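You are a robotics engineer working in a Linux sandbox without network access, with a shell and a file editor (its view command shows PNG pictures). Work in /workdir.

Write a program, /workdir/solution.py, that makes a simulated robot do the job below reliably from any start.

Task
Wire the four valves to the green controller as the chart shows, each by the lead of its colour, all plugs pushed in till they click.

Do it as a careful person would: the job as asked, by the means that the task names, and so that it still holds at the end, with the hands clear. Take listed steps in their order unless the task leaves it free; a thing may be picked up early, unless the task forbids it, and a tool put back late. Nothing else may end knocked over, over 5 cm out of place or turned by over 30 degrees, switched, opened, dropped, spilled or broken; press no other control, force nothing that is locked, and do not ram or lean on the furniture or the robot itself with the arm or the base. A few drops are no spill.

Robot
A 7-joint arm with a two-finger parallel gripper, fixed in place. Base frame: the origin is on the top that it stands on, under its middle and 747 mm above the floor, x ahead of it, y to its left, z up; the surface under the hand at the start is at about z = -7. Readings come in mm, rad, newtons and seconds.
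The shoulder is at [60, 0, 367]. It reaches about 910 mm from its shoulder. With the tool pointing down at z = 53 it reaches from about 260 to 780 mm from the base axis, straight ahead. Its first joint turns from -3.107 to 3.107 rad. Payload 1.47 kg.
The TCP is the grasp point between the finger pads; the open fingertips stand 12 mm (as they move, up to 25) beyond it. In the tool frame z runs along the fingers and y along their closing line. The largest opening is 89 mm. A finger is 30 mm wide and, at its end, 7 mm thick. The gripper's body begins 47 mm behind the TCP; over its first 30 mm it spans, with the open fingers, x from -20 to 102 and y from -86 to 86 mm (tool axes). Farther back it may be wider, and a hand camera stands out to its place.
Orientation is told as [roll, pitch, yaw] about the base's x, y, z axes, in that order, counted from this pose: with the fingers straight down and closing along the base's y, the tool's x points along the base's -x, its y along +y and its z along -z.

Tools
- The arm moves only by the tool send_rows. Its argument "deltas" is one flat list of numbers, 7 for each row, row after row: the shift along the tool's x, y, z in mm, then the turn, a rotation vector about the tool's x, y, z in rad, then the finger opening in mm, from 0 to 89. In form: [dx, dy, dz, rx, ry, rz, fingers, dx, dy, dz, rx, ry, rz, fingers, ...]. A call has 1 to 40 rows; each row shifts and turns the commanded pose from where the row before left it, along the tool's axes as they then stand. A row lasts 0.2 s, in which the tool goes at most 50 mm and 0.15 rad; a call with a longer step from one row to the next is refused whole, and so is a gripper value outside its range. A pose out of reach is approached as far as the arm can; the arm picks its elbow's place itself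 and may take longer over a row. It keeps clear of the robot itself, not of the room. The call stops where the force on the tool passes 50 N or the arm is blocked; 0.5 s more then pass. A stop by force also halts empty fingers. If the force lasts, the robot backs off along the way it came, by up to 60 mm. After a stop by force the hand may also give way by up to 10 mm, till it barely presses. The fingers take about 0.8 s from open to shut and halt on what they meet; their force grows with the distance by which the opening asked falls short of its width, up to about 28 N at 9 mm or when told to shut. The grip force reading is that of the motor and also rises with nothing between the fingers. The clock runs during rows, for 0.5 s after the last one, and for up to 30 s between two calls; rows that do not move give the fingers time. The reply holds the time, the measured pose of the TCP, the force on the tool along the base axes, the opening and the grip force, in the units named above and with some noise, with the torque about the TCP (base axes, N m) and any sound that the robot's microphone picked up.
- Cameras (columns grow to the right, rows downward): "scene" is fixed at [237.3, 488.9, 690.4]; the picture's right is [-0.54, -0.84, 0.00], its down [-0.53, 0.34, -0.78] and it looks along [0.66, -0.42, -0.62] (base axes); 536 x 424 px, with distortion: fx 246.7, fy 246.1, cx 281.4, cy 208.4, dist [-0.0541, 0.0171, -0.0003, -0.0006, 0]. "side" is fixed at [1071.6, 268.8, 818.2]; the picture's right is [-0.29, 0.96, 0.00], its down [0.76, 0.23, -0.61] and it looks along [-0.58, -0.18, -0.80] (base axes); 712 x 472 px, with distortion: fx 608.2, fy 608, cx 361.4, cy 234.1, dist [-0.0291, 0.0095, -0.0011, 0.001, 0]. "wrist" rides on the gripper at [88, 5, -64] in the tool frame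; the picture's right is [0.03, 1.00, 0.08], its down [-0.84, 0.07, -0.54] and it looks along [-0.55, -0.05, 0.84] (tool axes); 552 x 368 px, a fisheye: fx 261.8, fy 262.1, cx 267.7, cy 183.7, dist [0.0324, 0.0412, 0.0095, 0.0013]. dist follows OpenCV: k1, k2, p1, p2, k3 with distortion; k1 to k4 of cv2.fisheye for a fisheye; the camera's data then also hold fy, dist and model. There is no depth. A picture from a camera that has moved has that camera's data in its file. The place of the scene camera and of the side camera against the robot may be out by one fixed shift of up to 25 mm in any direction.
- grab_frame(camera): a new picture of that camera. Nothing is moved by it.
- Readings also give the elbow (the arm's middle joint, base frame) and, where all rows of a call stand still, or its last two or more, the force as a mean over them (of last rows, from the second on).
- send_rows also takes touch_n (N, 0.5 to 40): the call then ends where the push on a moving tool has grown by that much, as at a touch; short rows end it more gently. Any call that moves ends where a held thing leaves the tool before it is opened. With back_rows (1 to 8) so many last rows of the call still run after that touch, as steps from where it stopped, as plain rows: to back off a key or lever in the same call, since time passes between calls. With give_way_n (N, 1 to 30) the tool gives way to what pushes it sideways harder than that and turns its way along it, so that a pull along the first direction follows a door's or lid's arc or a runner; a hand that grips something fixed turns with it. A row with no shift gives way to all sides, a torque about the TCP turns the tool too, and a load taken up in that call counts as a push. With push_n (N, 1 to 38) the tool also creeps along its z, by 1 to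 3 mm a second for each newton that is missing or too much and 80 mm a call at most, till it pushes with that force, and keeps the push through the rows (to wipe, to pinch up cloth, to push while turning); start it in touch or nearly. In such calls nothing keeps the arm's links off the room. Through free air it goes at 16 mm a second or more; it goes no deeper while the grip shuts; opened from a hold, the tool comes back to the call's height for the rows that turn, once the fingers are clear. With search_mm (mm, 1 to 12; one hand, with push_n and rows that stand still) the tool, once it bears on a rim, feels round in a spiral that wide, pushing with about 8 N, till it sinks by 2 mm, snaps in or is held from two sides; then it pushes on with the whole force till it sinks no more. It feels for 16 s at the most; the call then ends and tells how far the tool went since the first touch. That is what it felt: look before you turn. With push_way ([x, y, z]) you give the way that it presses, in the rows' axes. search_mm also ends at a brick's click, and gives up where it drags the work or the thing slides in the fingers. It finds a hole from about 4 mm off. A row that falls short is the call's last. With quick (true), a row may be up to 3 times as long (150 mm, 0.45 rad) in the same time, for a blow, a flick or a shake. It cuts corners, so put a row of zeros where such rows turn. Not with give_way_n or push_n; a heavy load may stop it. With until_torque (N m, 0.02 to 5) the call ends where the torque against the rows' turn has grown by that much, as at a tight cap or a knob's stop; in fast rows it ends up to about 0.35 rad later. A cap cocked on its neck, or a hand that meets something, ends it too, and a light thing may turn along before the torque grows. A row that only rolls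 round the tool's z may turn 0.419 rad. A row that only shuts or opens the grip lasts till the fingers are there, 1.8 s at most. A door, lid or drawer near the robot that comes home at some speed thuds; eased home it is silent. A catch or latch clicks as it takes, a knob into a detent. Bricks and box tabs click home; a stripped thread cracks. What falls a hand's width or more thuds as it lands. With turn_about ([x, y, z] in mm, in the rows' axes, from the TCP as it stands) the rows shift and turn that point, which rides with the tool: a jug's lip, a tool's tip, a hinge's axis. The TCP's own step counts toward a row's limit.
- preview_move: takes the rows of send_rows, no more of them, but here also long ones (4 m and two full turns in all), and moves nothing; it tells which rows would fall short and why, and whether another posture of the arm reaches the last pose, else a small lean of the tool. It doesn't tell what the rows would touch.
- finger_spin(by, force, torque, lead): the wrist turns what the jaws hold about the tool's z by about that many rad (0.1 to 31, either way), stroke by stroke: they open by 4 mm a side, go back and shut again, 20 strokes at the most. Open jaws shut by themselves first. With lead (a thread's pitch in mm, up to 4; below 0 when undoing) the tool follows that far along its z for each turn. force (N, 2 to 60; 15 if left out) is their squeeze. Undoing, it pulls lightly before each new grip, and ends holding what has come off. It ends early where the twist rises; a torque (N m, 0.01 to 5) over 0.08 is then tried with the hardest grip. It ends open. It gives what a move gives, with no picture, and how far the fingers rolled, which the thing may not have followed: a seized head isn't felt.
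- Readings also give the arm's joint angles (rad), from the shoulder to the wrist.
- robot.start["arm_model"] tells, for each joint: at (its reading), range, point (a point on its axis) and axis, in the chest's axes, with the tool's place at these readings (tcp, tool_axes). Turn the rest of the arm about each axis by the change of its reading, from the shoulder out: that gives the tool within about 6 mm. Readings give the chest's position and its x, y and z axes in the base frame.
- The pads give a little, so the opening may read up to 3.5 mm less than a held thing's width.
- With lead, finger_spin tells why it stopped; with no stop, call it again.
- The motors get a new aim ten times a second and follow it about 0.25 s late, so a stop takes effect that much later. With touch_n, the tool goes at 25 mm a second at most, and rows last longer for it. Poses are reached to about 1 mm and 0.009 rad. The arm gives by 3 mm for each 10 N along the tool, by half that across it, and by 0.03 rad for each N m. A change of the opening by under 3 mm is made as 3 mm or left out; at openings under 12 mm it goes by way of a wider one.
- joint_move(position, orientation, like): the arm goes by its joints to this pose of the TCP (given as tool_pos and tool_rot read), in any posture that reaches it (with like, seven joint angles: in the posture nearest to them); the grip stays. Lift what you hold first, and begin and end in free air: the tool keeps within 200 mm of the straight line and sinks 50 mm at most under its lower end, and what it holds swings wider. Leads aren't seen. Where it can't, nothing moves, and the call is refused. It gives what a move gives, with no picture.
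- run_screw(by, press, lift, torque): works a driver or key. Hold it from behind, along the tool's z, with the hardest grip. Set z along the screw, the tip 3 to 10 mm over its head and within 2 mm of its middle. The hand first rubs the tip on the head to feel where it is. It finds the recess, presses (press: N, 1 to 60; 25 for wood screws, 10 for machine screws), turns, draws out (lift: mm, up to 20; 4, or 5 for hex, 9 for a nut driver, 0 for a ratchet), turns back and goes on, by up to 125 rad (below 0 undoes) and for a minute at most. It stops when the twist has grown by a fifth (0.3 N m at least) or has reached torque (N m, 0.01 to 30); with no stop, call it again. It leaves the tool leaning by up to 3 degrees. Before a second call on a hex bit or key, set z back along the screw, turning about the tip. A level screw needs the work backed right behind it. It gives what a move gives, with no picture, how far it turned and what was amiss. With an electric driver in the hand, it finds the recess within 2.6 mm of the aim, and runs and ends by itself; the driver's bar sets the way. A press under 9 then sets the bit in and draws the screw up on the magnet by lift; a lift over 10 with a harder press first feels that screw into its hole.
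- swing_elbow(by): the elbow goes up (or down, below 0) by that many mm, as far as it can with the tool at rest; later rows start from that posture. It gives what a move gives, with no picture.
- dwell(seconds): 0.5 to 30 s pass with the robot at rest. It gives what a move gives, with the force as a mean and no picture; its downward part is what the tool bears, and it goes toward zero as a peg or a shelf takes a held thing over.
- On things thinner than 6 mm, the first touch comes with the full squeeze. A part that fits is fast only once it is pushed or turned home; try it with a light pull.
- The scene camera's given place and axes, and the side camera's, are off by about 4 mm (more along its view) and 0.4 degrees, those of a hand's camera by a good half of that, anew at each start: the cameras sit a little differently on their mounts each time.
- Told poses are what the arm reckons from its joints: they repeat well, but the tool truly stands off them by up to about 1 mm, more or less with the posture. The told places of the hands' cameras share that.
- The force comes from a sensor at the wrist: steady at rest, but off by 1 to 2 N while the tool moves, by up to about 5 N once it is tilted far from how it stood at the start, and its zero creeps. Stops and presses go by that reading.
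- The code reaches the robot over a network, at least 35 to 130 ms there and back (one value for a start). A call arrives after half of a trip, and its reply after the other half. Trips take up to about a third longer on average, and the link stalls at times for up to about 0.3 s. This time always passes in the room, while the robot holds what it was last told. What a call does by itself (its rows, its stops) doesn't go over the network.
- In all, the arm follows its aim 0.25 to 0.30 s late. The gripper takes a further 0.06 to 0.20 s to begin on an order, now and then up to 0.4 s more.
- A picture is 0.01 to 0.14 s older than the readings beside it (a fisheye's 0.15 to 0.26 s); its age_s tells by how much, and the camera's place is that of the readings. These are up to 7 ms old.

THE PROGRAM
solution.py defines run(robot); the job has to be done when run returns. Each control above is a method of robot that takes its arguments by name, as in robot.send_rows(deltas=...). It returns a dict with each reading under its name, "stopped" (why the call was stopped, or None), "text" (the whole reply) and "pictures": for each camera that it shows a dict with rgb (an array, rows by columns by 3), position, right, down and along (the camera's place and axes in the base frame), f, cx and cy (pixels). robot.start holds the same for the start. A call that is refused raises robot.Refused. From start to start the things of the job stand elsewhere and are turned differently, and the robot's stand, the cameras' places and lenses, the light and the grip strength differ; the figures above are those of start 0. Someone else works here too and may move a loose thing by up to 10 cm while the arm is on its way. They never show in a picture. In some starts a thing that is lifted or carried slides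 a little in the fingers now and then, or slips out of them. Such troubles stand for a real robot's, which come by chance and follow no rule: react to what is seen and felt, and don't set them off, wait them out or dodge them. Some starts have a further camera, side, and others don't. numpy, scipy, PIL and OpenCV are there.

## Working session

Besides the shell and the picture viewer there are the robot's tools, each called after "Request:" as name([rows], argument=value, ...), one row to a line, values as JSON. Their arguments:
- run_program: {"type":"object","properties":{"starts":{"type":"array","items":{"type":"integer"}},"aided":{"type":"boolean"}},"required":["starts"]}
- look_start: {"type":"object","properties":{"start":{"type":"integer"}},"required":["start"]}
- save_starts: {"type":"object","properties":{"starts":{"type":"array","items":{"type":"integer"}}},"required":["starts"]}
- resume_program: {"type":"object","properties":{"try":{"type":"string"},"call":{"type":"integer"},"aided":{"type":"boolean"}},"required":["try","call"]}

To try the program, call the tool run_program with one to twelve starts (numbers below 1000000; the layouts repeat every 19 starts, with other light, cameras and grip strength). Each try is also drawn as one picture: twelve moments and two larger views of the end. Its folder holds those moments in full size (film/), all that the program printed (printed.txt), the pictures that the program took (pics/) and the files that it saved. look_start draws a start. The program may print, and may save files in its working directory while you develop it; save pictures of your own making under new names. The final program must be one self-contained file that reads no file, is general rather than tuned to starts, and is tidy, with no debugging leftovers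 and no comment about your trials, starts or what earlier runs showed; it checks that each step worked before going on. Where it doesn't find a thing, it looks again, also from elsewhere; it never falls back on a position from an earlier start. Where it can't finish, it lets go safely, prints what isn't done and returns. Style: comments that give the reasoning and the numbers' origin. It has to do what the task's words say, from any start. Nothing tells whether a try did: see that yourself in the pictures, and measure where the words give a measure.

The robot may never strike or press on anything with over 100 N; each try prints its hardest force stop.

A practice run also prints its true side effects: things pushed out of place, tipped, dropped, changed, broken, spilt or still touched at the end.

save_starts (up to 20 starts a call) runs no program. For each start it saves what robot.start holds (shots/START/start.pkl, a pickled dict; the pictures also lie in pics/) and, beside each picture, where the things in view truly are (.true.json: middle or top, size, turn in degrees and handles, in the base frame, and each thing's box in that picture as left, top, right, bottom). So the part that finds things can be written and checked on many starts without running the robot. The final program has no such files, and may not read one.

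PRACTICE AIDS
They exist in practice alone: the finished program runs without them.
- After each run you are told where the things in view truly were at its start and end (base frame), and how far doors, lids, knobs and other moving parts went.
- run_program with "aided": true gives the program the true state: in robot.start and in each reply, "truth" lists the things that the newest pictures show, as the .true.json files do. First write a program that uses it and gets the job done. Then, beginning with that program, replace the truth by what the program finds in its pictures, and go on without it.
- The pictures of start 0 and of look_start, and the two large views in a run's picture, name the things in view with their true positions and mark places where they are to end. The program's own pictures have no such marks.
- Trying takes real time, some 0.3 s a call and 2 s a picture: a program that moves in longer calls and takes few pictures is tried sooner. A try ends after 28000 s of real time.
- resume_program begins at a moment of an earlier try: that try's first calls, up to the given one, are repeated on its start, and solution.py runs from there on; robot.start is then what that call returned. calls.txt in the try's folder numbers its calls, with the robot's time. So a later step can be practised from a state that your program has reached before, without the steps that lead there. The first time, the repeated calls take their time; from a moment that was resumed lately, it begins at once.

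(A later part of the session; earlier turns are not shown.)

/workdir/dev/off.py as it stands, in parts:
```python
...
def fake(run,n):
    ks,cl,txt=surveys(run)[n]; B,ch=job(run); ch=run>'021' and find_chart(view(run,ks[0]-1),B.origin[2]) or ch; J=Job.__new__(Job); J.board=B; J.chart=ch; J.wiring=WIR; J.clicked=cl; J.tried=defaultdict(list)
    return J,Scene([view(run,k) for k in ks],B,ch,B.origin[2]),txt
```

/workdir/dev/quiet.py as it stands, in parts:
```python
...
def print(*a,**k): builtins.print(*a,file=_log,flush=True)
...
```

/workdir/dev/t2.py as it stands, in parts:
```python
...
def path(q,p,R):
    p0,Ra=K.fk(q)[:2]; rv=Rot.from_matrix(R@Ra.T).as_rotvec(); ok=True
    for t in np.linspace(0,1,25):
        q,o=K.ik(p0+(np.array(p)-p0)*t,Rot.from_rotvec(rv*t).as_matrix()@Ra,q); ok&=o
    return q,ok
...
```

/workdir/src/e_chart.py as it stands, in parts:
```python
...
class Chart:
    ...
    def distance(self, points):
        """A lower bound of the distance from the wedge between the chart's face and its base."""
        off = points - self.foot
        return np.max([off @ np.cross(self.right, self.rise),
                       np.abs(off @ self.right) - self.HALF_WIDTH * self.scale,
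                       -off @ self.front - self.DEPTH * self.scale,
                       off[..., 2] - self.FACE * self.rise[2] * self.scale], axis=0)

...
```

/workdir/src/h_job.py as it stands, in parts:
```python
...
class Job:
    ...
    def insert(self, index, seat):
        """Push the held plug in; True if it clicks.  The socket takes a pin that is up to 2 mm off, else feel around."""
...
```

```bash
cd /workdir && cat dev/sum.sh dev/brief.sh; cat dev/quiet.py; cat dev/debug.py; dev/brief.sh 048
```

```text
#!/bin/bash
# short summary of runs
for d in /workdir/runs/$1*; do echo "== $(basename $d)"; grep -E "^(plug in|laid|Looking|Stopping|Done|All eight|Not done|The |  HEARD|  shoulder|Trace|FILLED|press again|  -> [op]|[A-Za-z]*Error|free)" $d/log.txt | sed -e 's/the commanded pose.*//' -e 's/the hand did not get through (stopped in//' -e 's/^plug in /+/' -e 's/^\(+[a-z]\)[a-z]* \([0-9]\) .*/\1\2/' -e 's/^laid out.*/lay/' -e "s/Looking again: /!/" -e "s/The \(.\).* lead can.t be taken as it lies./\1NOWAY/" -e "/^FILLED/s/, //g" -e "s/^FILLED.*/F/" -e "s/the force on the tool changed by as much as was asked/TOUCH/" -e "s/  HEARD heard: //" -e 's/^\(Done\|All eight\).*/Done/' -e 's/  -> //' -e 's/on the rim/rim/' -e 's/a finger landed on something./landed/' -e 's/ row [0-9]*: //' -e 's/the held thing left the tool; /LEFT/' -e 's/the fingers closed to \(.*\) mm, which is/\1/' | cut -c1-70 | uniq -c | awk '{n=$1; $1=""; sub(/^ +/,""); printf "%s%s|",$0,(n>1?"*"n:"")}'; echo; done
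#!/bin/bash
# brief.sh RUN [chars]
for d in /workdir/runs/$1*; do echo == $(basename $d); grep -E 'SURVEY|free:|plug in|laid|Looking|Not done|All eight|Traceback|Error|Stopping|HEARD' $d/log.txt | sed 's/: the force on the tool.*//; s/SURVEY call/S/; s/ t [0-9.]* .*//; s/plug in \([a-z]* .\).*/\1/; s/Looking again: //; s/laid out.*/lay/; s/free: //; s/the hand did not get through/STOP/' | cut -c1-60 | tr '\n' ';' | sed 's/  */ /g' | cut -c1-${2:-1200}; echo; done
import builtins, pickle
_log=open('log.txt','w') if __import__('os').getcwd()!='/workdir' else __import__('sys').stdout
def print(*a,**k): builtins.print(*a,file=_log,flush=True)
np.set_printoptions(suppress=True,precision=2,linewidth=200)

_n=[0]; _calls=open('trace.txt','w')
_read0=Arm._read
def _read(self,reply,way=()):
    _read0(self,reply,way)
    builtins.print(_n[0],reply.get('time_s'),self.place,np.degrees([self.pose.heading,self.pose.lean]).round(),'F',self.force,'w',self.width,'q',np.array(reply['joint angles']),reply.get('stopped'),self.heard,file=_calls,flush=True)
    if self.heard and 'snap' not in self.heard: print('  HEARD',self.heard)
Arm._read=_read
class _R:
    def __init__(s,r): s.r=r; s.start=r.start; s.Refused=r.Refused; s.last=None
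    def __getattr__(s,k):
        def f(**a):
            _n[0]+=1; o=getattr(s.r,k)(**a)
            if k=='grab_frame': s.last=o
            if k=='preview_move': builtins.print(_n[0],'preview',o['text'][:200],file=_calls,flush=True)
            return o
        return f
_look0=Arm.look; _k=[0]
def _look(self):
    v=_look0(self); o=self.robot.last; _k[0]+=1; v.k=_k[0]
    P=dict(o['pictures']['wrist']); P['rgb']=np.asarray(P['rgb'],np.uint8)
    pickle.dump(dict(P=P,R=self.axes,p=self.place,e=self.mount_error,truth=o.get('truth'),call=_n[0]),open(f'v{_k[0]:03d}.pkl','wb'))
    s=''
    for t in o.get('truth') or []:
        l=(np.array(t['centre'])-self.place)@self.axes if 'centre' in t else None
        if t['name'].endswith('plug') and np.linalg.norm(l)<55: s+=f" true {t['name']} {l.round(1)} tilt {t.get('tilt')}"
    if self.opening<80 or _k[0]>9: print(f'    [v{_k[0]} call {_n[0]}]'+s)
    return v
Arm.look=_look
_sv=Job.survey
def _survey(self,*a):
    pickle.dump(dict(S=self.board.sockets,e=self.arm.mount_error,chart=self.chart.__dict__,wiring=self.wiring),open('job.pkl','wb'))
    print('SURVEY call',_n[0],'t',self.arm.reply['time_s'],sorted(self.clicked)); sc=_sv(self,*a)
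    print('  loose',{c[0]:[(*p.middle.round().astype(int).tolist(),round(np.degrees(heading_of(p.way)))) for p in P] for c,P in sc.loose.items()})
    return sc
Job.survey=_survey
def _wrap(cls,name,pre=None,post=None):
    f=getattr(cls,name)
    def g(self,*a,**k):
        if pre: pre(self,*a,**k)
        r=f(self,*a,**k)
        if post: post(self,r,*a,**k)
        return r
    setattr(cls,name,g)
_g=lambda g:f'{g.corner.round()} {np.degrees([g.heading,g.lean]).round()} {g.opening:.0f} {g.side}'
_wrap(Job,'plug_in',lambda s,sc,p,g,i:print('plug in',p.colour,i,p.middle.round(),_g(g)))
_wrap(Job,'lay_out',lambda s,sc,h,o,ch:print('lay?',h[0].plug.colour if h else None,len(h),ch),lambda s,r,*a:r and print('laid out',s.tried[a[1][0].plug.colour][-1].round()))
_wrap(Job,'approach',lambda s,g:print('  approach',_g(g)))
_wrap(Job,'close_on',None,lambda s,r,sc,g:print('  closed',_g(g),round(s.arm.place[2]-.8-g.pose.place[2],1),s.arm.width))
_L=[]
_wrap(Job,'push_chart',lambda s,*a,**k:_L.clear(),lambda s,r,p,g,o,k:print('free: push',p.place.round(),g[:2].round(),o,r,'call',_n[0],*(','.join(map(str,l)) for l in (_L[::-1][:24:3][::-1] if o else _L[-1:]))))
_wrap(Arm,'nudge',None,lambda s,r,sh:_L.append((*s.place[:2].round().astype(int).tolist(),round(float(np.linalg.norm(s.force))),round(s.width))))
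_wrap(Scene,'caught_in_chart',None,lambda s,r:r and print('free: CAUGHT',r))
_chp=cord_hides_pin
def cord_hides_pin(*a):
    r=_chp(*a)
    if r: print('free: HOOKED')
    return r
_wrap(Job,'as_seen',None,lambda s,r,h,v:print('  in hand',r.middle-h.middle,s.arm.width,'centre',r.middle+4.5*s.board.scale*r.way))
_wrap(Job,'press_by_shoulder',lambda s,*a:print('  shoulder'))
_wrap(Job,'press_again',lambda s,i:print('press again',i))
_wrap(Job,'plugs_seen',None,lambda s,r:print('FILLED',np.array([r[i] for i in range(8)])))
_wrap(Job,'pin_is_caught',None,lambda s,r:print('free: caught',r,'call',_n[0]))
_wrap(Job,'follow_chart',lambda s:setattr(s,'_c',s.chart),lambda s,r:np.linalg.norm(s.chart.foot-s._c.foot)>4 and print('free: chart',(s.chart.foot-s._c.foot).round(),round(np.degrees(heading_of(s.chart.front)))))
_pr=[None]
_wrap(Job,'press',lambda s,goal,gripped:_pr.__setitem__(0,(goal,s.arm.force)),lambda s,r,*a,**k:(_pr.__setitem__(0,None),print('  ->',r)))
_wrap(Arm,'nudge',None,lambda s,r,sh:_pr[0] and sh[2]<0 and print('   push',s.place-_pr[0][0],s.force-_pr[0][1],s.width,s.heard))
_run0=run
def run(robot):
    try: _run0(_R(robot))
    except Exception:
        import traceback; print(traceback.format_exc())
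== 048_start137
S 33;CAUGHT {'blue': -1};yellow 3;S 94;lay;S 129;yellow 0;S 188;red 5;S 247;lay;S 282;lay;S 317;lay;S 352;lay;S 402;lay;S 438;green 2;S 498;lay;S 533;green 6;S 593;lay;S 628;the fingers closed to 14.5 mm, which is not one cord.;S 660;lay;S 709;lay;S 744;a finger landed on something.;S 787;lay;S 836;lay;S 871;STOP (stopped in row 3;S 905;blue 7;chart [35. 88. 0.] 107;chart [-109. -109. 0.] 101;push [688. -14. 28.] [ 577. -154.] 30.0 True call 1051 599,;S 1132;lay;S 1167;lay;S 1202;lay;S 1237;lay;S 1272;blue 4;caught True call 1332;S 1360;lay;S 1395;no lead can be taken as it lies.;S 1414;no lead can be taken as it lies.;S 1433;no lead can be taken as it lies.;S 1452;no lead can be taken as it lies.;S 1471;the fingers closed to 14.9 mm, which is not one cord.;S 1503;no lead can be taken as it lies.;S 1522;no lead can be taken as it lies.;S 1541;no lead can be taken as it lies.;S 1560;no lead can be taken as it lies.;S 1579;no lead can be taken as it lies.;S 1598;no lead can be taken as it lies.;S 1617;no lead can be taken as it lies.;S 1636;no lead can be taken as it lies.;S 1655;the fingers closed to 14.9 mm, which is not one cord.;S 1687;STOP (stopped in row 1;S 1721;no lead can be

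== 048_start156
S 33;CAUGHT {'blue': -1};yellow 3;S 93;lay;S 128;yellow 0;S 184;red 5;S 244;lay;S 279;lay;S 314;lay;S 349;red 1;S 408;lay;S 443;green 6;S 508;green 2;S 581;blue 7;chart [34. 86. 0.] 107;chart [-105. -119. 0.] 105;push [686. -15. 27.] [ 579. -154.] 30.0 True call 738 594,-;S 821;lay;S 856;blue 4;chart [65. 21. 0.] 104;push [ 159. -367. 164.] [ 243. -345.] 0.0 True call 971 244;All eight plugs have clicked and are seen in their sockets.;

== 048_start175
S 33;CAUGHT {'blue': -1};yellow 3;S 92;lay;S 127;yellow 0;S 183;red 5;S 247;red 1;S 304;lay;S 339;green 6;S 399;lay;S 448;lay;S 483;green 2;S 540;blue 7;chart [35. 88. 0.] 107;chart [-124. -139. 0.] 103;push [687. -12. 28.] [ 578. -153.] 30.0 True call 718 579,-;S 801;blue 4;chart [95. 28. 0.] 102;push [ 139. -375. 162.] [ 247. -350.] 0.0 True call 925 250;All eight plugs have clicked and are seen in their sockets.;

== 048_start194
S 33;CAUGHT {'blue': -1};yellow 3;S 91;lay;S 126;yellow 0;S 183;red 5;S 243;lay;S 279;red 1;S 354;lay;S 389;green 2;S 446;lay;S 481;green 6;S 542;blue 7;chart [32. 84. 0.] 108;chart [ -98. -121. 0.] 108;push [684. -15. 28.] [ 577. -153.] 30.0 True call 720 594,-;S 803;lay;S 838;blue 4;chart [58. 25. 0.] 106;push [ 176. -377. 163.] [ 250. -354.] 0.0 True call 956 250;All eight plugs have clicked and are seen in their sockets.;

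== 048_start99
S 33;CAUGHT {'blue': -1};yellow 3;S 91;lay;S 126;yellow 0;S 186;red 5;S 244;lay;S 279;red 1;STOP (stopped in row 5;chart [-26. 8. 0.] 103;S 320;lay;S 369;lay;S 418;red 1;S 488;lay;S 538;lay;S 588;lay;S 637;lay;S 686;green 2;S 757;lay;S 806;green 6;S 883;blue 7;chart [47. 81. 0.] 108;chart [ -92. -108. 0.] 101;push [672. -7. 28.] [ 576. -154.] 30.0 True call 1044 613,;S 1125;lay;S 1174;blue 4;chart [73. 19. 0.] 100;push [ 152. -337. 163.] [ 239. -320.] 0.0 True call 1291 24;All eight plugs have clicked and are seen in their sockets.;
```

```bash
cd /workdir && grep -vE '^   push|\[v' runs/048_start137/log.txt | sed -n 1,110p | cut -c1-260; cat dev/plot.py
```

```text
SURVEY call 33 t 48.2 []
  loose {'r': [(306, -46, 0, 177), (848, -107, 0, -5)], 'y': [(219, 38, 1, 152), (750, -34, 0, 13)], 'g': [(176, 23, 0, -176), (621, -112, 0, -53)], 'b': [(334, -86, 0, -173), (868, -147, 0, 8)]}
free: CAUGHT {'blue': -1}
plug in yellow 3 [750. -34.   0.] [744. -35.  -7.] [13. 57.] 27 1
  approach [744. -35.  -7.] [13. 57.] 27 1
  closed [744. -36.  -7.] [15. 57.] 27 1 -0.3 14.9
  in hand [0.17 0.   0.26] 14.9 centre [-3.88 -0.   30.16]
  in hand [-0.1   0.   -0.16] 14.9 centre [-3.98  0.   30.  ]
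  -> home
SURVEY call 94 t 159.2 [3]
  loose {'r': [(306, -46, 0, 177), (847, -107, 0, -5)], 'y': [(231, 23, 1, 159)], 'g': [(164, 25, 0, -176), (642, -135, 0, -28)], 'b': [(334, -86, 0, -173), (868, -147, 0, 8)]}
lay? yellow 5 True
  approach [278.   9.  -7.] [169.   0.] 16 -1
  closed [278.   9.  -7.] [169.   0.] 16 -1 0.3 2.6
laid out [261. -82.   0.]
SURVEY call 129 t 228.7 [3]
  loose {'r': [(306, -46, 0, 178), (847, -107, 0, -5)], 'y': [(263, -83, 0, -178)], 'g': [(164, 25, 0, -176), (644, -135, 0, -31)], 'b': [(335, -87, 0, -175), (867, -147, 0, 8)]}
plug in yellow 0 [263. -83.   0.] [269. -83.  -7.] [182.  57.] 27 -1
  approach [269. -83.  -7.] [182.  57.] 27 -1
  closed [269. -83.  -7.] [182.  57.] 27 -1 -0.0 14.9
  in hand [-0.1   0.   -0.16] 14.9 centre [-3.49  0.   30.86]
  in hand [0.03 0.   0.05] 14.9 centre [-3.46  0.   30.92]
  -> home
SURVEY call 188 t 337.4 [0, 3]
  loose {'r': [(306, -46, 0, 177), (847, -107, 0, -6)], 'y': [], 'g': [(644, -135, 0, -31), (164, 26, 0, -176)], 'b': [(335, -86, 0, -173), (868, -147, 0, 8)]}
lay? green 2 True
plug in red 5 [ 847. -107.    0.] [ 841. -106.   -7.] [-6. 57.] 27 1
  approach [ 841. -106.   -7.] [-6. 57.] 27 1
  closed [ 841. -107.   -7.] [-6. 57.] 27 1 -1.3 14.9
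  in hand [-0.51  0.   -0.79] 14.9 centre [-3.3   0.   28.85]
  in hand [0.03 0.   0.05] 14.9 centre [-3.27  0.   28.9 ]
  -> home
SURVEY call 247 t 448.0 [0, 3, 5]
  loose {'r': [(302, -47, 1, 173)], 'y': [], 'g': [(645, -134, 0, -32), (164, 26, 0, -175)], 'b': [(335, -86, 0, -173), (868, -147, 0, 8)]}
lay? red 5 True
lay? red 17 False
  approach [550. -46.  -7.] [182.   0.] 16 -1
  closed [550. -46.  -7.] [182.   0.] 16 -1 -0.1 3.3
laid out [375. -55.   0.]
SURVEY call 282 t 520.2 [0, 3, 5]
  loose {'r': [(409, -53, 3, 167)], 'y': [], 'g': [(645, -134, 0, -31), (162, 27, 3, 180)], 'b': [(335, -86, 0, -173), (868, -147, 0, 7)]}
lay? red 5 True
lay? red 18 False
  approach [610. -71.  -7.] [195.   0.] 16 -1
  closed [610. -71.  -7.] [195.   0.] 16 -1 0.2 2.6
laid out [544. -42.   0.]
SURVEY call 317 t 596.5 [0, 3, 5]
  loose {'r': [(551, -52, 0, -179)], 'y': [], 'g': [(645, -134, 0, -33), (164, 26, 0, -175)], 'b': [(335, -86, 0, -173), (868, -147, 0, 7)]}
lay? red 16 False
  approach [599. -47.  -7.] [188.   0.] 16 -1
  closed [599. -47.  -7.] [188.   0.] 16 -1 0.1 3.3
laid out [703. -65.   0.]
SURVEY call 352 t 665.7 [0, 3, 5]
  loose {'r': [(702, -62, 4, 1)], 'y': [], 'g': [(645, -134, 0, -33), (165, 25, 0, -174)], 'b': [(335, -86, 0, -173), (868, -147, 0, 8)]}
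lay? red 15 False
  approach [601. -64.   8.] [ 32. -25.] 26 1
  closed [601. -64.   8.] [ 32. -25.] 26 1 -1.8 2.6
laid out [644. -60.   0.]
SURVEY call 402 t 763.4 [0, 3, 5]
  loose {'r': [(537, -43, 0, -122), (552, -12, 12, 54)], 'y': [], 'g': [(645, -134, 0, -32), (164, 25, 0, -175)], 'b': [(335, -86, 0, -174), (868, -147, 0, 8)]}
lay? green 2 False
  approach [204.  -9.  -7.] [119.  40.] 37 1
  closed [204.  -9.  -7.] [119.  40.] 37 1 -0.5 2.6
laid out [263. -62.   0.]
SURVEY call 438 t 832.5 [0, 3, 5]
  loose {'r': [(539, -42, 2, -118)], 'y': [], 'g': [(285, -55, 2, 87), (639, -125, 0, -23)], 'b': [(334, -86, 0, -174), (868, -147, 0, 7)]}
plug in green 2 [285. -55.   2.] [285. -64.  -4.] [87. 41.] 27 -1
  approach [285. -64.  -4.] [87. 41.] 27 -1
  closed [285. -64.  -4.] [89. 41.] 27 -1 -2.5 14.9
  in hand [-0.12  0.   -0.14] 14.9 centre [-0.79  0.   28.14]
  in hand [-0.12  0.   -0.14] 14.9 centre [-0.91  0.   28.  ]
  -> home
SURVEY call 498 t 943.3 [0, 2, 3, 5]
  loose {'r': [(539, -43, 2, -119)], 'y': [], 'g': [(638, -133, 0, -13)], 'b': [(334, -86, 0, -174), (868, -147, 0, 8)]}
lay? green 5 True
  approach [ 591. -119.   -7.] [-22.  50.] 16 1
  closed [ 591. -119.   -7.] [-22.  50.] 16 1 0.3 2.6
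laid out [743. -67.   0.]
SURVEY call 533 t 1015.4 [0, 2, 3, 5]
  loose {'r': [(536, -44, 1, -118)], 'y': [], 'g': [(745, -59, 0, 12)], 'b': [(334, -86, 0, -174), (868, -147, 0, 8)]}
plug in green 6 [745. -59.   0.] [737. -61.  -7.] [12. 50.] 27 1
  approach [737. -61.  -7.] [12. 50.] 27 1
  closed [737. -62.  -7.] [13. 50.] 27 1 -0.2 14.9
  in hand [-0.12  0.   -0.14] 14.9 centre [-1.2   0.   30.88]
  in hand [-0.12  0.   -0.14] 14.9 centre [-1.32  0.   30.73]
  -> home
SURVEY call 593 t 1118.4 [0, 2, 3, 5, 6]
  loose {'r': [(537, -44, 2, -124), (552, -12, 11, 55)], 'y': [], 'g': [], 'b': [(334, -86, 0, -174), (868, -148, 0, 7)]}
lay? red 1 True
lay? red 1 False
lay? red 24 False
  approach [550.  -9.  10.] [43.  0.] 26 1
  closed [550.  -9.  10.] [43.  0.] 26 1 -3.7 2.6
laid out [263. -62.   0.]
SURVEY call 628 t 1199.9 [0, 2, 3, 5, 6]
  loose {'r': [(321, -29, 22, -163)], 'y': [], 'g': [], 'b': [(334, -86, 0, -174), (869, -147, 1, 9)]}
lay? red 4 True
  approach [303. -35.  -7.] [20.  0.] 16 1
  closed [303. -35.  -7.] [20.  0.] 16 1 0.2 14.5
Looking again: the fingers closed to 14.5 mm, which is not one cord.
SURVEY call 660 t 1258.5 [0, 2, 3, 5, 6]
  loose {'r': [(320, -29, 5, -162)], 'y': [], 'g': [], 'b': [(334, -86, 0, -174), (868, -147, 0, 8)]}
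lay? None 0 False
lay? red 18 False
  approach [371. -47.   2.] [174.   0.] 26 -1
  closed [371. -47.   2.] [174.   0.] 26 -1 -2.6 2.6
laid out [577. -54.   0.]
SURVEY call 709 t 1364.4 [0, 2, 3, 5, 6]
  loose {'r': [(574, -45, 0, 179)], 'y': [], 'g': [], 'b': [(334, -86, 0, -174), (868, -147, 0, 9)]}
lay? red 19 False
from off import *
COL=dict(red=(255,60,60),yellow=(255,220,0),green=(0,220,80),blue=(80,140,255))
def plot(sc,extra=(),s=.62):
    B=sc.board; im=np.zeros((int(640*s),int(840*s),3),np.uint8)
    top=lambda l:(int((l[0]+420)*s),int((80-l[1])*s)); side=lambda l:(int((l[0]+420)*s),int((630-l[2])*s))
    for lo,hi in B.PARTS*B.scale:
        for f in (top,side): cv2.rectangle(im,f(lo),f(hi),(90,90,90))
    ch=sc.chart; cv2.line(im,top(B.local(ch.foot-ch.right*200*ch.scale)),top(B.local(ch.foot+ch.right*200*ch.scale)),(200,200,200))
    for c in COLOURS:
        for l in B.local(sc.cords[c]):
            for f in (top,side): cv2.circle(im,f(l),0,COL[c])
        for p in sc.loose[c]: cv2.arrowedLine(im,top(B.local(p.middle-12*p.way)),top(B.local(p.middle+21*p.way)),COL[c],2,tipLength=.4)
    for p in extra:
        for f in (top,side): cv2.circle(im,f(B.local(p)),3,(255,255,255))
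    return im
if __name__=='__main__':
    ims=[]
    for a in sys.argv[2:]:
        r,ns=a.split(':')
        for n in ns.split(','):
            J,sc,txt=fake(r,int(n)); m=re.search(r'approach \[([^\]]*)\]',txt)
            im=plot(sc,[np.array(m.group(1).split(),float)] if m else []); cv2.putText(im,f'{r[9:]}:{n}',(3,12),0,.4,(255,255,255)); ims.append(im)
    mont(ims,int(sys.argv[1]))
```

```bash
cd /workdir/dev && cat why.py; python3 plot.py 3 048_start137:4,5,6,7,8,11
```

```text
from off import *
def worst(sc,pose,op):
    m,r=hand_balls(pose,op); plugs=[(s-10,s+[10,10,50]) for s in sc.board.sockets]
    D=np.array([sc.board.distance(m),box_distance(m,[*STAND,*plugs]),sc.chart.distance(m)-8])-r
    i,j=np.unravel_index(D.argmin(),D.shape); return f"{D.min():.0f}{'BSC'[i]}{((m[j]-pose.place)@pose.axes).round().astype(int).tolist()}"
for a in sys.argv[2:]:
    run,n=a.split(':'); J,sc,t=fake(run,int(n)); c=sys.argv[1]
    p=max(sc.loose[c],key=lambda p:p.middle[0]); print(a,p.middle.round(),round(np.degrees(heading_of(p.way))))
    for lean in (57,50,43):
        g=sc.plug_grasp(p,deg(lean),27); print('  plug',lean,'slack',round(slack(g.pose)),worst(sc,g.pose,27),[sc.has_room(replace(g,side=s)) for s in (1,-1)])
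    H=sc.holds_behind(p,False)
    for h in H[::2]:
        gs=[Grasp(h.place*FLAT+sc.table*UP,heading_of(h.way),deg(l),16) for l in (0,25)]
        print('  hold',h.place.round(),round(h.length),[(round(slack(g.pose)),worst(sc,g.pose,16)) for g in gs],len(list(sc.cord_grasps(h,False))),[l.place[:2].round().tolist() for l in sc.best_layings(h,J.ends(sc,c)[-1],[])[:2]])
```

View /tmp/m.png

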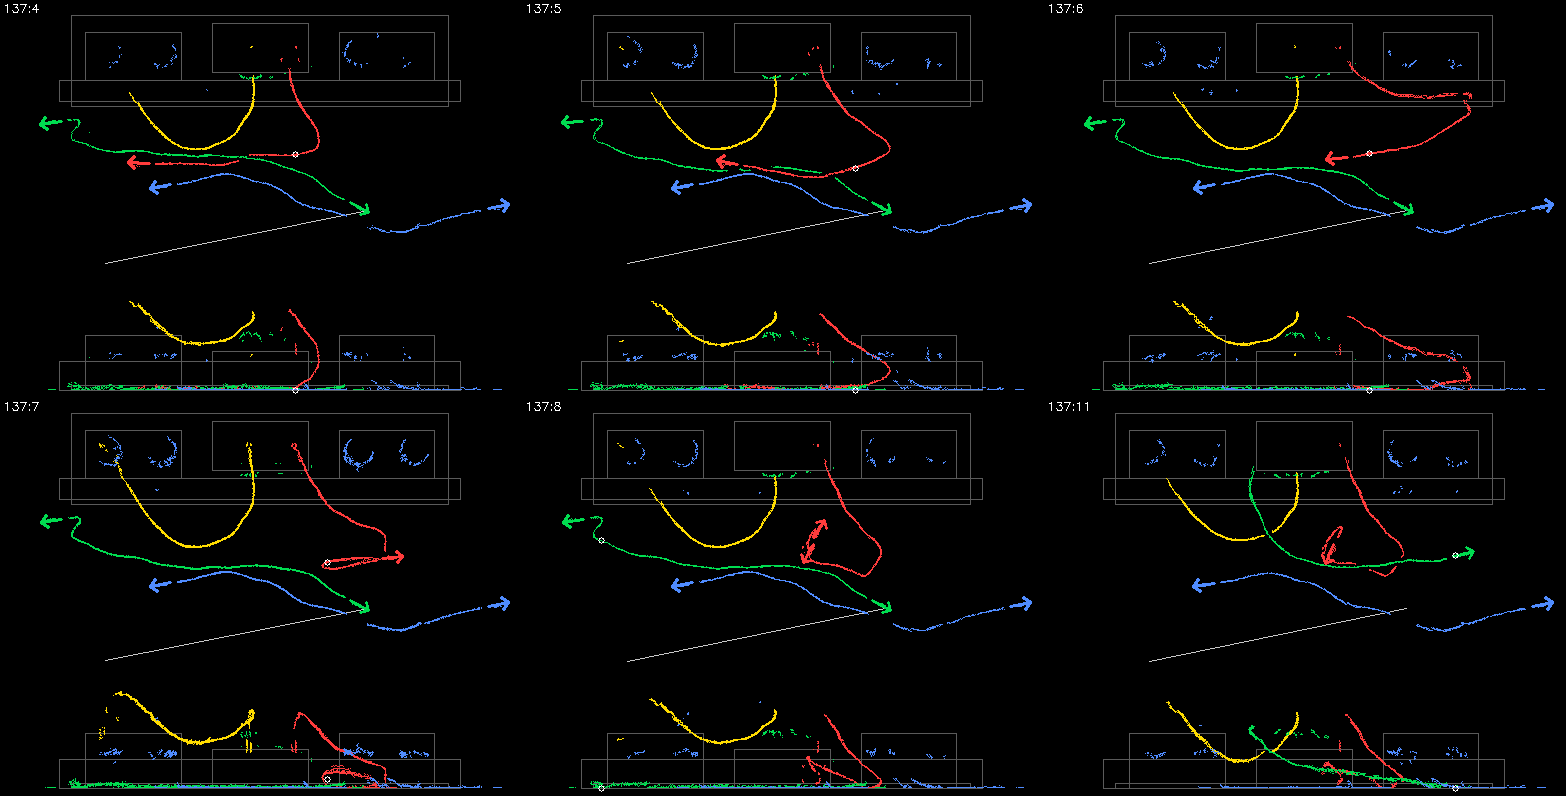

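```bash
cd /workdir/dev && python3 plot.py 3 048_start137:14,16,18,20,27,30 && grep -vE '^   push|\[v' ../runs/048_start137/log.txt | sed -n 110,235p | grep -vE 'in hand|shoulder|->' | sed -e "s/'y': \[\], 'g': \[\], //" | cut -c1-150
```

```text
lay? red 19 False
  approach [606. -64.   8.] [51.  0.] 26 1
  closed [606. -64.   8.] [51.  0.] 26 1 -2.3 3.3
laid out [703. -65.   0.]
SURVEY call 744 t 1438.0 [0, 2, 3, 5, 6]
  loose {'r': [(692, -39, 5, 19), (665, -45, 0, -152)], 'b': [(334, -86, 0, -174), (868, -147, 0, 8)]}
lay? red 17 False
  approach [658. -50.  -7.] [18.  0.] 16 1
Looking again: a finger landed on something.
SURVEY call 787 t 1514.0 [0, 2, 3, 5, 6]
  loose {'r': [(680, -18, 6, 25)], 'b': [(334, -86, 0, -174), (868, -147, 0, 7)]}
lay? red 17 False
  approach [595. -61.  -7.] [-3. 25.] 16 1
  closed [595. -61.  -7.] [-3. 25.] 16 1 0.2 2.0
laid out [554. -49.   0.]
SURVEY call 836 t 1608.9 [0, 2, 3, 5, 6]
  loose {'r': [(543, -12, 2, 22)], 'b': [(332, -86, 0, -177), (868, -147, 0, 8)]}
lay? red 17 False
  approach [508. -40.  -2.] [56.  0.] 26 1
  closed [508. -40.  -2.] [56.  0.] 26 1 -2.6 3.3
laid out [623. -61.   0.]
SURVEY call 871 t 1677.0 [0, 2, 3, 5, 6]
  loose {'r': [(627, -36, 0, 23)], 'b': [(332, -86, 0, -176), (868, -147, 0, 9)]}
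lay? red 16 False
  approach [581. -30.  -2.] [-87.  25.] 26 1
  closed [581. -30.  -2.] [-87.  25.] 26 1 -2.0 2.0
Looking again: the hand did not get through (stopped in row 3: the force on the tool changed by as much as was asked; the commanded pose now lies on t
SURVEY call 905 t 1754.0 [0, 2, 3, 5, 6]
  loose {'r': [(631, -8, 1, 42)], 'b': [(332, -86, 0, -177), (869, -148, 0, 9)]}
plug in blue 7 [332. -86.   0.] [338. -86.  -7.] [183.  57.] 27 -1
  approach [338. -86.  -7.] [183.  57.] 27 -1
  closed [338. -86.  -7.] [183.  57.] 27 -1 -0.0 14.9
free: chart [35. 88.  0.] 107
free: chart [-109. -109.    0.] 101
free: push [688. -14.  28.] [ 577. -154.] 30.0 True call 1051 599,-131,4,30 594,-136,6,30 593,-138,8,30 591,-140,10,30 590,-142,13,31 581,-152,3,30 57
press again 7
SURVEY call 1132 t 2100.8 [0, 2, 3, 5, 6, 7]
  loose {'r': [(631, -8, 1, 43)], 'b': [(791, -173, 0, -5)]}
lay? blue 5 True
  approach [ 727. -169.   -7.] [-6.  0.] 16 1
  closed [ 727. -169.   -7.] [-6.  0.] 16 1 0.2 3.3
laid out [742. -87.   0.]
SURVEY call 1167 t 2169.6 [0, 2, 3, 5, 6, 7]
  loose {'r': [(572, 8, 9, -139), (630, -1, 2, 30)], 'b': [(740, -91, 0, 26)]}
lay? blue 5 True
  approach [ 698. -114.   -7.] [25.  0.] 16 1
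  closed [ 698. -114.   -7.] [25.  0.] 16 1 0.5 3.3
laid out [622. -81.   0.]
SURVEY call 1202 t 2238.5 [0, 2, 3, 5, 6, 7]
  loose {'r': [(629, -10, 4, 26)], 'b': [(666, -112, 0, 11)]}
lay? blue 18 False
  approach [ 618. -123.   -7.] [8. 0.] 16 1
  closed [ 618. -123.   -7.] [8. 0.] 16 1 0.3 3.3
laid out [663. -63.   0.]
SURVEY call 1237 t 2305.5 [0, 2, 3, 5, 6, 7]
  loose {'r': [(629, -9, 3, 25)], 'b': [(667, -52, 0, 42)]}
lay? blue 18 False
  approach [629. -86.  -7.] [38.  0.] 16 1
  closed [629. -86.  -7.] [38.  0.] 16 1 0.3 3.6
laid out [382. -68.   0.]
SURVEY call 1272 t 2379.7 [0, 2, 3, 5, 6, 7]
  loose {'r': [(630, -6, 0, 34), (574, 13, 12, -147)], 'b': [(386, -62, 0, 163)]}
plug in blue 4 [386. -62.   0.] [395. -65.  -7.] [163.  50.] 27 1
  approach [395. -65.  -7.] [163.  50.] 27 1
  closed [395. -65.  -7.] [162.  50.] 27 1 0.0 14.9
free: caught True call 1332
SURVEY call 1360 t 2523.0 [0, 2, 3, 4, 5, 6, 7]
  loose {'r': [(633, -18, 0, 33)], 'b': []}
lay? red 4 True
  approach [552. -42.  -7.] [15.  0.] 16 1
  closed [552. -42.  -7.] [15.  0.] 16 1 0.3 3.3
laid out [623. -61.   0.]
SURVEY call 1395 t 2592.1 [0, 2, 3, 4, 5, 6, 7]
  loose {'r': [(633, -5, 1, 26)], 'b': []}
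lay? red 4 True
lay? red 17 False
lay? red 4 False
Looking again: no lead can be taken as it lies.
SURVEY call 1414 t 2617.4 [0, 2, 3, 4, 5, 6, 7]
  loose {'r': [(633, -5, 0, 25)], 'b': []}
lay? red 16 False
lay? red 18 False
Looking again: no lead can be taken as it lies.
SURVEY call 1433 t 2642.9 [0, 2, 3, 4, 5, 6, 7]
  loose {'r': [(634, -5, 0, 24)], 'b': []}
lay? red 15 False
lay? red 5 False
Looking again: no lead can be taken as it lies.
SURVEY call 1452 t 2668.2 [0, 2, 3, 4, 5, 6, 7]
  loose {'r': [(633, -5, 2, 27)], 'b': []}
lay? red 16 False
lay? None 0 False
Looking again: no lead can be taken as it lies.
SURVEY call 1471 t 2693.6 [0, 2, 3, 4, 5, 6, 7]
  loose {'r': [(575, 16, 22, 176), (633, -5, 1, 26)], 'b': []}
lay? red 4 False
lay? red 12 False
  approach [616. -13.  -7.] [19.  0.] 16 1
  closed [616. -13.  -7.] [19.  0.] 16 1 0.3 14.9
Looking again: the fingers closed to 14.9 mm, which is not one cord.
SURVEY call 1503 t 2750.3 [0, 2, 3, 4, 5, 6, 7]
  loose {'r': [(634, -5, 0, 26)], 'b': []}
lay? red 17 False
lay? red 11 False
Looking again: no lead can be taken as it lies.
SURVEY call 1522 t 2775.7 [0, 2, 3, 4, 5, 6, 7]
  loose {'r': [(633, -5, 0, 27)], 'b': []}
lay? red 15 False
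lay? red 4 False
Looking again: no lead can be taken as it lies.
SURVEY call 1541 t 2801.0 [0, 2, 3, 4, 5, 6, 7]
  loose {'r': [(634, -5, 0, 27)], 'b': []}
lay? red 17 False
lay? red 5 False
```

View /tmp/m.png

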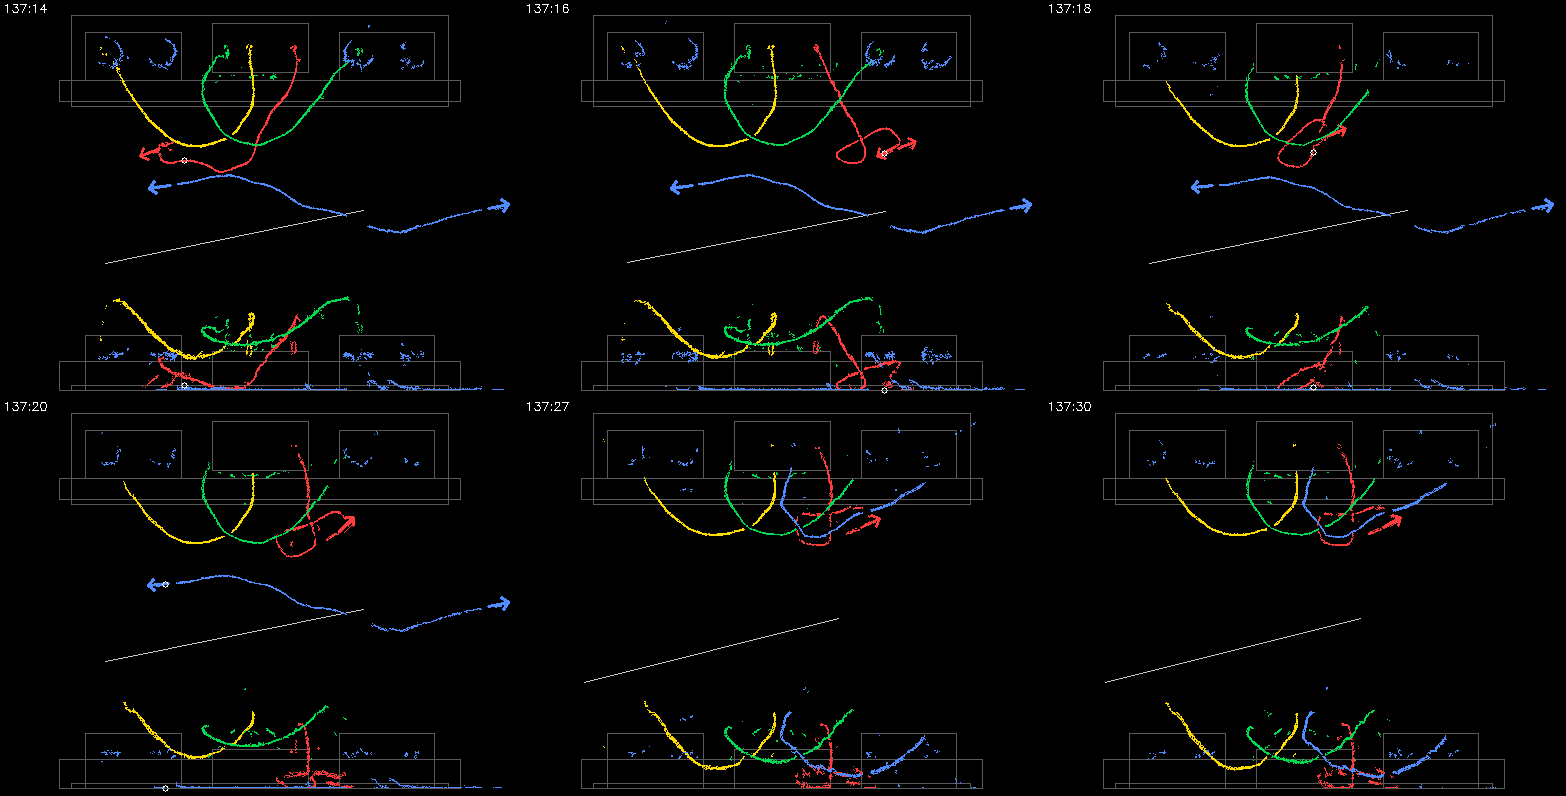

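```bash
cd /workdir && cp -r src dev/src_v11 && cat src/f_plugs.py | sed -n 1,30p; grep -n "def trace_cord" -A32 src/f_plugs.py; cat dev/off.py; cd dev; cat > /tmp/h.py <<'E'
import sys; sys.path.insert(0,'/workdir/dev')
from off import *
for r,n in (('048_start137',0),('048_start156',0),('048_start175',0),('048_start137',4)):
    J,sc,t=fake(r,n)
    for c in ('green','red','blue'):
        p=sc.cords[c]; p=p[sc.board.distance(p)>40]
        print(r,n,c,len(p),np.percentile(p[:,2]-sc.table,[5,25,50,75,90,95,99]).round(1))
E
python3 /tmp/h.py
```

```text
# ------------------------------------------------------------------- plugs

# A plug as measured in close wrist pictures, for a board of scale 1: its coloured body, the pin
# in front of that and the black boot behind it.
PLUG_LENGTH, PLUG_WIDTH, PIN_LENGTH, BOOT_LENGTH = 24.0, 13.6, 9.0, 9.0
CORD_WIDTH, LEAD_LENGTH = 4.0, 570.0   # from the middle of one plug to that of the other


@dataclass
class Plug:
    colour: str
    middle: np.ndarray   # of the coloured body
    way: np.ndarray      # from the cord to the pin
    seated: bool = False


@dataclass
class Outline:
    """What one view shows of a plug: points that fill it, the ray to its middle, its long way, its size as angles."""
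    view: View
    body: np.ndarray
    ray: np.ndarray
    way: np.ndarray
    length: float
    width: float


def disc(radius):
    return cv2.getStructuringElement(cv2.MORPH_ELLIPSE, (2 * round(radius) + 1,) * 2)

134:def trace_cord(views, colour, table):
135-    """Points on the cord of this colour: along the ray of each of its pixels, where other views see it too."""
136-    gaps, ridges = [], []
137-    for view in views:
138-        mask = (cv2.morphologyEx(view.colours[colour], cv2.MORPH_TOPHAT, disc(9)) > CORD_COLOUR).astype(np.uint8)
139-        inside, outside = (cv2.distanceTransform(m, cv2.DIST_L2, 5) for m in (mask, 1 - mask))
140-        gap = cv2.GaussianBlur(outside - inside, (0, 0), 0.8)   # in pixels, below 0 on the cord
141-        gaps.append(gap)
142-        ridges.append(np.argwhere((gap < 0) & (gap < cv2.erode(gap, disc(1)) + 0.15))[:, ::-1])
143-    heights, found = table + np.arange(2.0, 170, 1.5), [np.empty((0, 3))]
144-    for view, ridge in zip(views, ridges):
145-        ridge = ridge[view.ray(ridge)[:, 2] < -0.6]   # at a flatter angle the height is too unsure
146-        if len(ridge) == 0:
147-            continue
148-        points = view.at_height(ridge[:, None], heights)
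149-        seen = np.array([np.where(other.shows(points), np.clip(other.sample(points, gap), -1.5, 2), 1)
150-                         for other, gap in zip(views, gaps) if other is not view])
151-        best = (seen.sum(0) + 0.1 * np.sqrt(heights - table)).argmin(1)   # in doubt, the lower place
152-        rays = np.arange(len(ridge))
153-        witnesses = (seen[:, rays, best] < 0.3).sum(0) + (heights[best] < table + 10)   # the table counts as one
154-        found.append(points[rays, best][witnesses > len(views) / 4])
155-    points = np.vstack(found)
156-    return points[cKDTree(points).query_ball_point(points, 5.0, return_length=True) >= 6]
157-
158-
from data import *
def raw(run,k): return pickle.load(open(f'/workdir/runs/{run}/v{k:03d}.pkl','rb'))
def view(run,k):
    d=raw(run,k); v=View(d['P'],d['p'],d['R']).remount(d['e']); v.d=d; return v
def job(run):
    j=pickle.load(open(f'/workdir/runs/{run}/job.pkl','rb')); ch=Chart(0,0,0,1,0); ch.__dict__.update(j['chart']); return Board(j['S']),ch
def scene(run,k,n=4):
    return Scene([view(run,k+i) for i in range(n)],*job(run))
def last(run): return len(glob.glob(f'/workdir/runs/{run}/v*.pkl'))
if __name__=='__main__':
    ims=[]
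    for a in sys.argv[3:]:
        r,ks=a.split(':')
        for k in ks.split(','):
            k=int(k); k=k if k>0 else last(r)+k
            im=cv2.resize(raw(r,k)['P']['rgb'],None,fx=float(sys.argv[2]),fy=float(sys.argv[2]),interpolation=cv2.INTER_AREA); cv2.putText(im,f'{r[4:]}:{k}',(3,14),0,.5,(255,255,0)); ims.append(im)
    mont(ims,int(sys.argv[1]))
def surveys(run):
    """(first view, number of survey views, clicked, text of round)"""
    L=open(f'/workdir/runs/{run}/log.txt').read(); out=[]
    for blk in L.split('SURVEY')[1:]:
        ks=[int(k) for k in re.findall(r'\[v(\d+)',blk.split('loose')[0])]
        ks=[k for n,k in enumerate(ks) if len(ks)%4==0 or not 4<=n<4+len(ks)%4] if run<'021' else ks[len(ks)%4 or 4:] if run<'027' else [k for k in ks if -raw(run,k)['R'][2,2]>.7]
        out.append((ks,set(eval(blk.splitlines()[0].split(' ',5)[5])),blk[blk.find('loose'):]))
    return out
WIR={'green':[2,6],'yellow':[0,3],'blue':[4,7],'red':[1,5]}
def fake(run,n):
    ks,cl,txt=surveys(run)[n]; B,ch=job(run); ch=run>'021' and find_chart(view(run,ks[0]-1),B.origin[2]) or ch; J=Job.__new__(Job); J.board=B; J.chart=ch; J.wiring=WIR; J.clicked=cl; J.tried=defaultdict(list)
    return J,Scene([view(run,k) for k in ks],B,ch,B.origin[2]),txt
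048_start137 0 green 933 [2.  3.5 5.  6.5 6.5 8.  8. ]
048_start137 0 red 1028 [2.  2.  2.  2.  2.  3.5 6.1]
048_start137 0 blue 908 [  2.    2.    2.    2.    5.   11.  147.4]
048_start156 0 green 1028 [2.  2.  3.5 5.  6.5 8.  9.5]
048_start156 0 red 1489 [2.  2.  2.  3.5 3.5 5.  6.5]
048_start156 0 blue 1076 [ 2.   2.   2.   3.5  6.5  9.5 15.5]
048_start175 0 green 897 [2.  2.  5.  6.5 6.5 8.  9.5]
048_start175 0 red 1322 [2.  2.  2.  2.  3.5 5.  6.5]
048_start175 0 blue 1037 [ 2.   2.   2.   3.5  5.   6.5 12.5]
048_start137 4 green 1151 [2.  2.  3.5 5.  6.5 8.  9.5]
048_start137 4 red 1136 [  2.    2.   24.5  98.  122.  128.  131. ]
048_start137 4 blue 910 [ 2.   2.   2.   2.   5.   8.  13.9]
```

```bash
cd /workdir && grep -A48 "press again" runs/048_start156/log.txt | cut -c1-110 | awk 'NR<4||NR%2==0||/->/' ; grep -B3 -A22 "  shoulder" runs/048_start137/log.txt | tail -26 | cut -c1-110
```

```text
press again 7
  shoulder
   push [-0.42 -0.31  9.77] [-0.19 -0.04  0.16] 6.0 
   push [0.58 0.09 8.87] [-0.68 -0.57  0.29] 6.0 
   push [-0.12  0.09  5.97] [ 0.31 -0.37  2.25] 6.0 
   push [0.38 0.39 2.47] [-0.75 -0.34  0.95] 6.0 
   push [-0.12 -0.01  0.37] [-0.11 -0.06  2.33] 6.0 
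   push [ 0.58 -0.31  0.27] [-1.6  -0.53  6.28] 6.4 
   push [0.68 0.09 0.17] [-1.48 -1.49  9.31] 6.4 
   push [ 0.58 -0.01 -0.03] [-1.69 -1.14 12.23] 6.4 
   push [ 0.08  0.19 -0.23] [-1.83 -1.38 14.43] 6.4 
   push [ 0.68 -0.31 -0.43] [-4.84 -1.88 18.76] 6.4 
   push [ 0.18 -0.01 -0.63] [-4.87 -2.68 22.03] 6.4 
   push [ 0.28 -0.11 -0.63] [-7.73 -3.22 26.32] 6.4 
   push [ 0.28 -0.21 -0.73] [-8.82 -3.13 29.97] 6.4 
   push [ 0.28 -0.21 -0.73] [-10.78  -4.28  33.94] 6.8 
   push [-0.12 -0.41 -0.63] [-16.04  -5.3   39.19] 3.2 
   push [-0.02 -0.31 -0.63] [-18.3   -6.56  43.22] 3.2 
  -> part way
  shoulder
   push [ 0.58 -0.21  7.57] [-0.36  0.06  0.76] 6.4 
   push [-0.22  0.39  4.67] [-0.17  0.36  0.91] 6.4 
   push [-0.02  0.19  1.67] [-0.11  0.04  0.83] 6.4 
   push [ 0.28 -0.21 -0.43] [-0.38  0.79  2.06] 6.4 
   push [ 0.38 -0.21 -0.63] [-2.51 -0.59  6.61] 6.8 
   push [ 0.38 -0.21 -0.73] [-3.27 -0.6   9.99] 6.8 
   push [ 0.38 -0.11 -0.83] [-5.27 -1.8  13.84] 6.8 
   push [-0.24  2.81 -1.6 ] [-2.8  -1.28 28.8 ] 14.9 
  -> part way
free: caught True call 1332
  shoulder
   push [-0.36 -0.57  8.31] [-0.27 -0.37  0.27] 5.3 
   push [-0.06  0.23  6.21] [ 0.15 -0.16  0.25] 5.3 
   push [-0.06  0.33  5.11] [ 0.2  -0.01  0.56] 5.3 
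   push [0.54 0.03 3.81] [0.77 0.07 2.03] 5.0 
   push [ 0.54 -0.37  3.71] [0.64 0.37 4.44] 5.0 
   push [ 0.84 -0.17  3.61] [ 0.15 -0.94  6.65] 5.0 
   push [0.84 0.13 3.61] [ 0.14 -1.03 10.07] 5.0 
   push [0.84 0.13 3.61] [ 0.15 -0.46 11.77] 5.0 
   push [0.74 0.53 3.61] [-0.23 -1.12 15.45] 5.0 
   push [0.74 0.53 3.51] [-0.35 -0.7  17.33] 5.0 
   push [0.44 0.43 3.21] [-0.98 -0.54 20.49] 5.0 
   push [ 0.14 -0.37 -0.39] [ 1.23 -0.36 15.85] 5.0 heard: snap
   push [ 0.04 -0.57 -0.79] [ 0.24 -0.75 17.94] 5.0 
  -> home
    [v197 call 1360]
SURVEY call 1360 t 2523.0 [0, 2, 3, 4, 5, 6, 7]
    [v198 call 1363]
    [v199 call 1366]
    [v200 call 1369]
    [v201 call 1372]
  loose {'r': [(633, -18, 0, 33)], 'y': [], 'g': [], 'b': []}
lay? red 4 True
```

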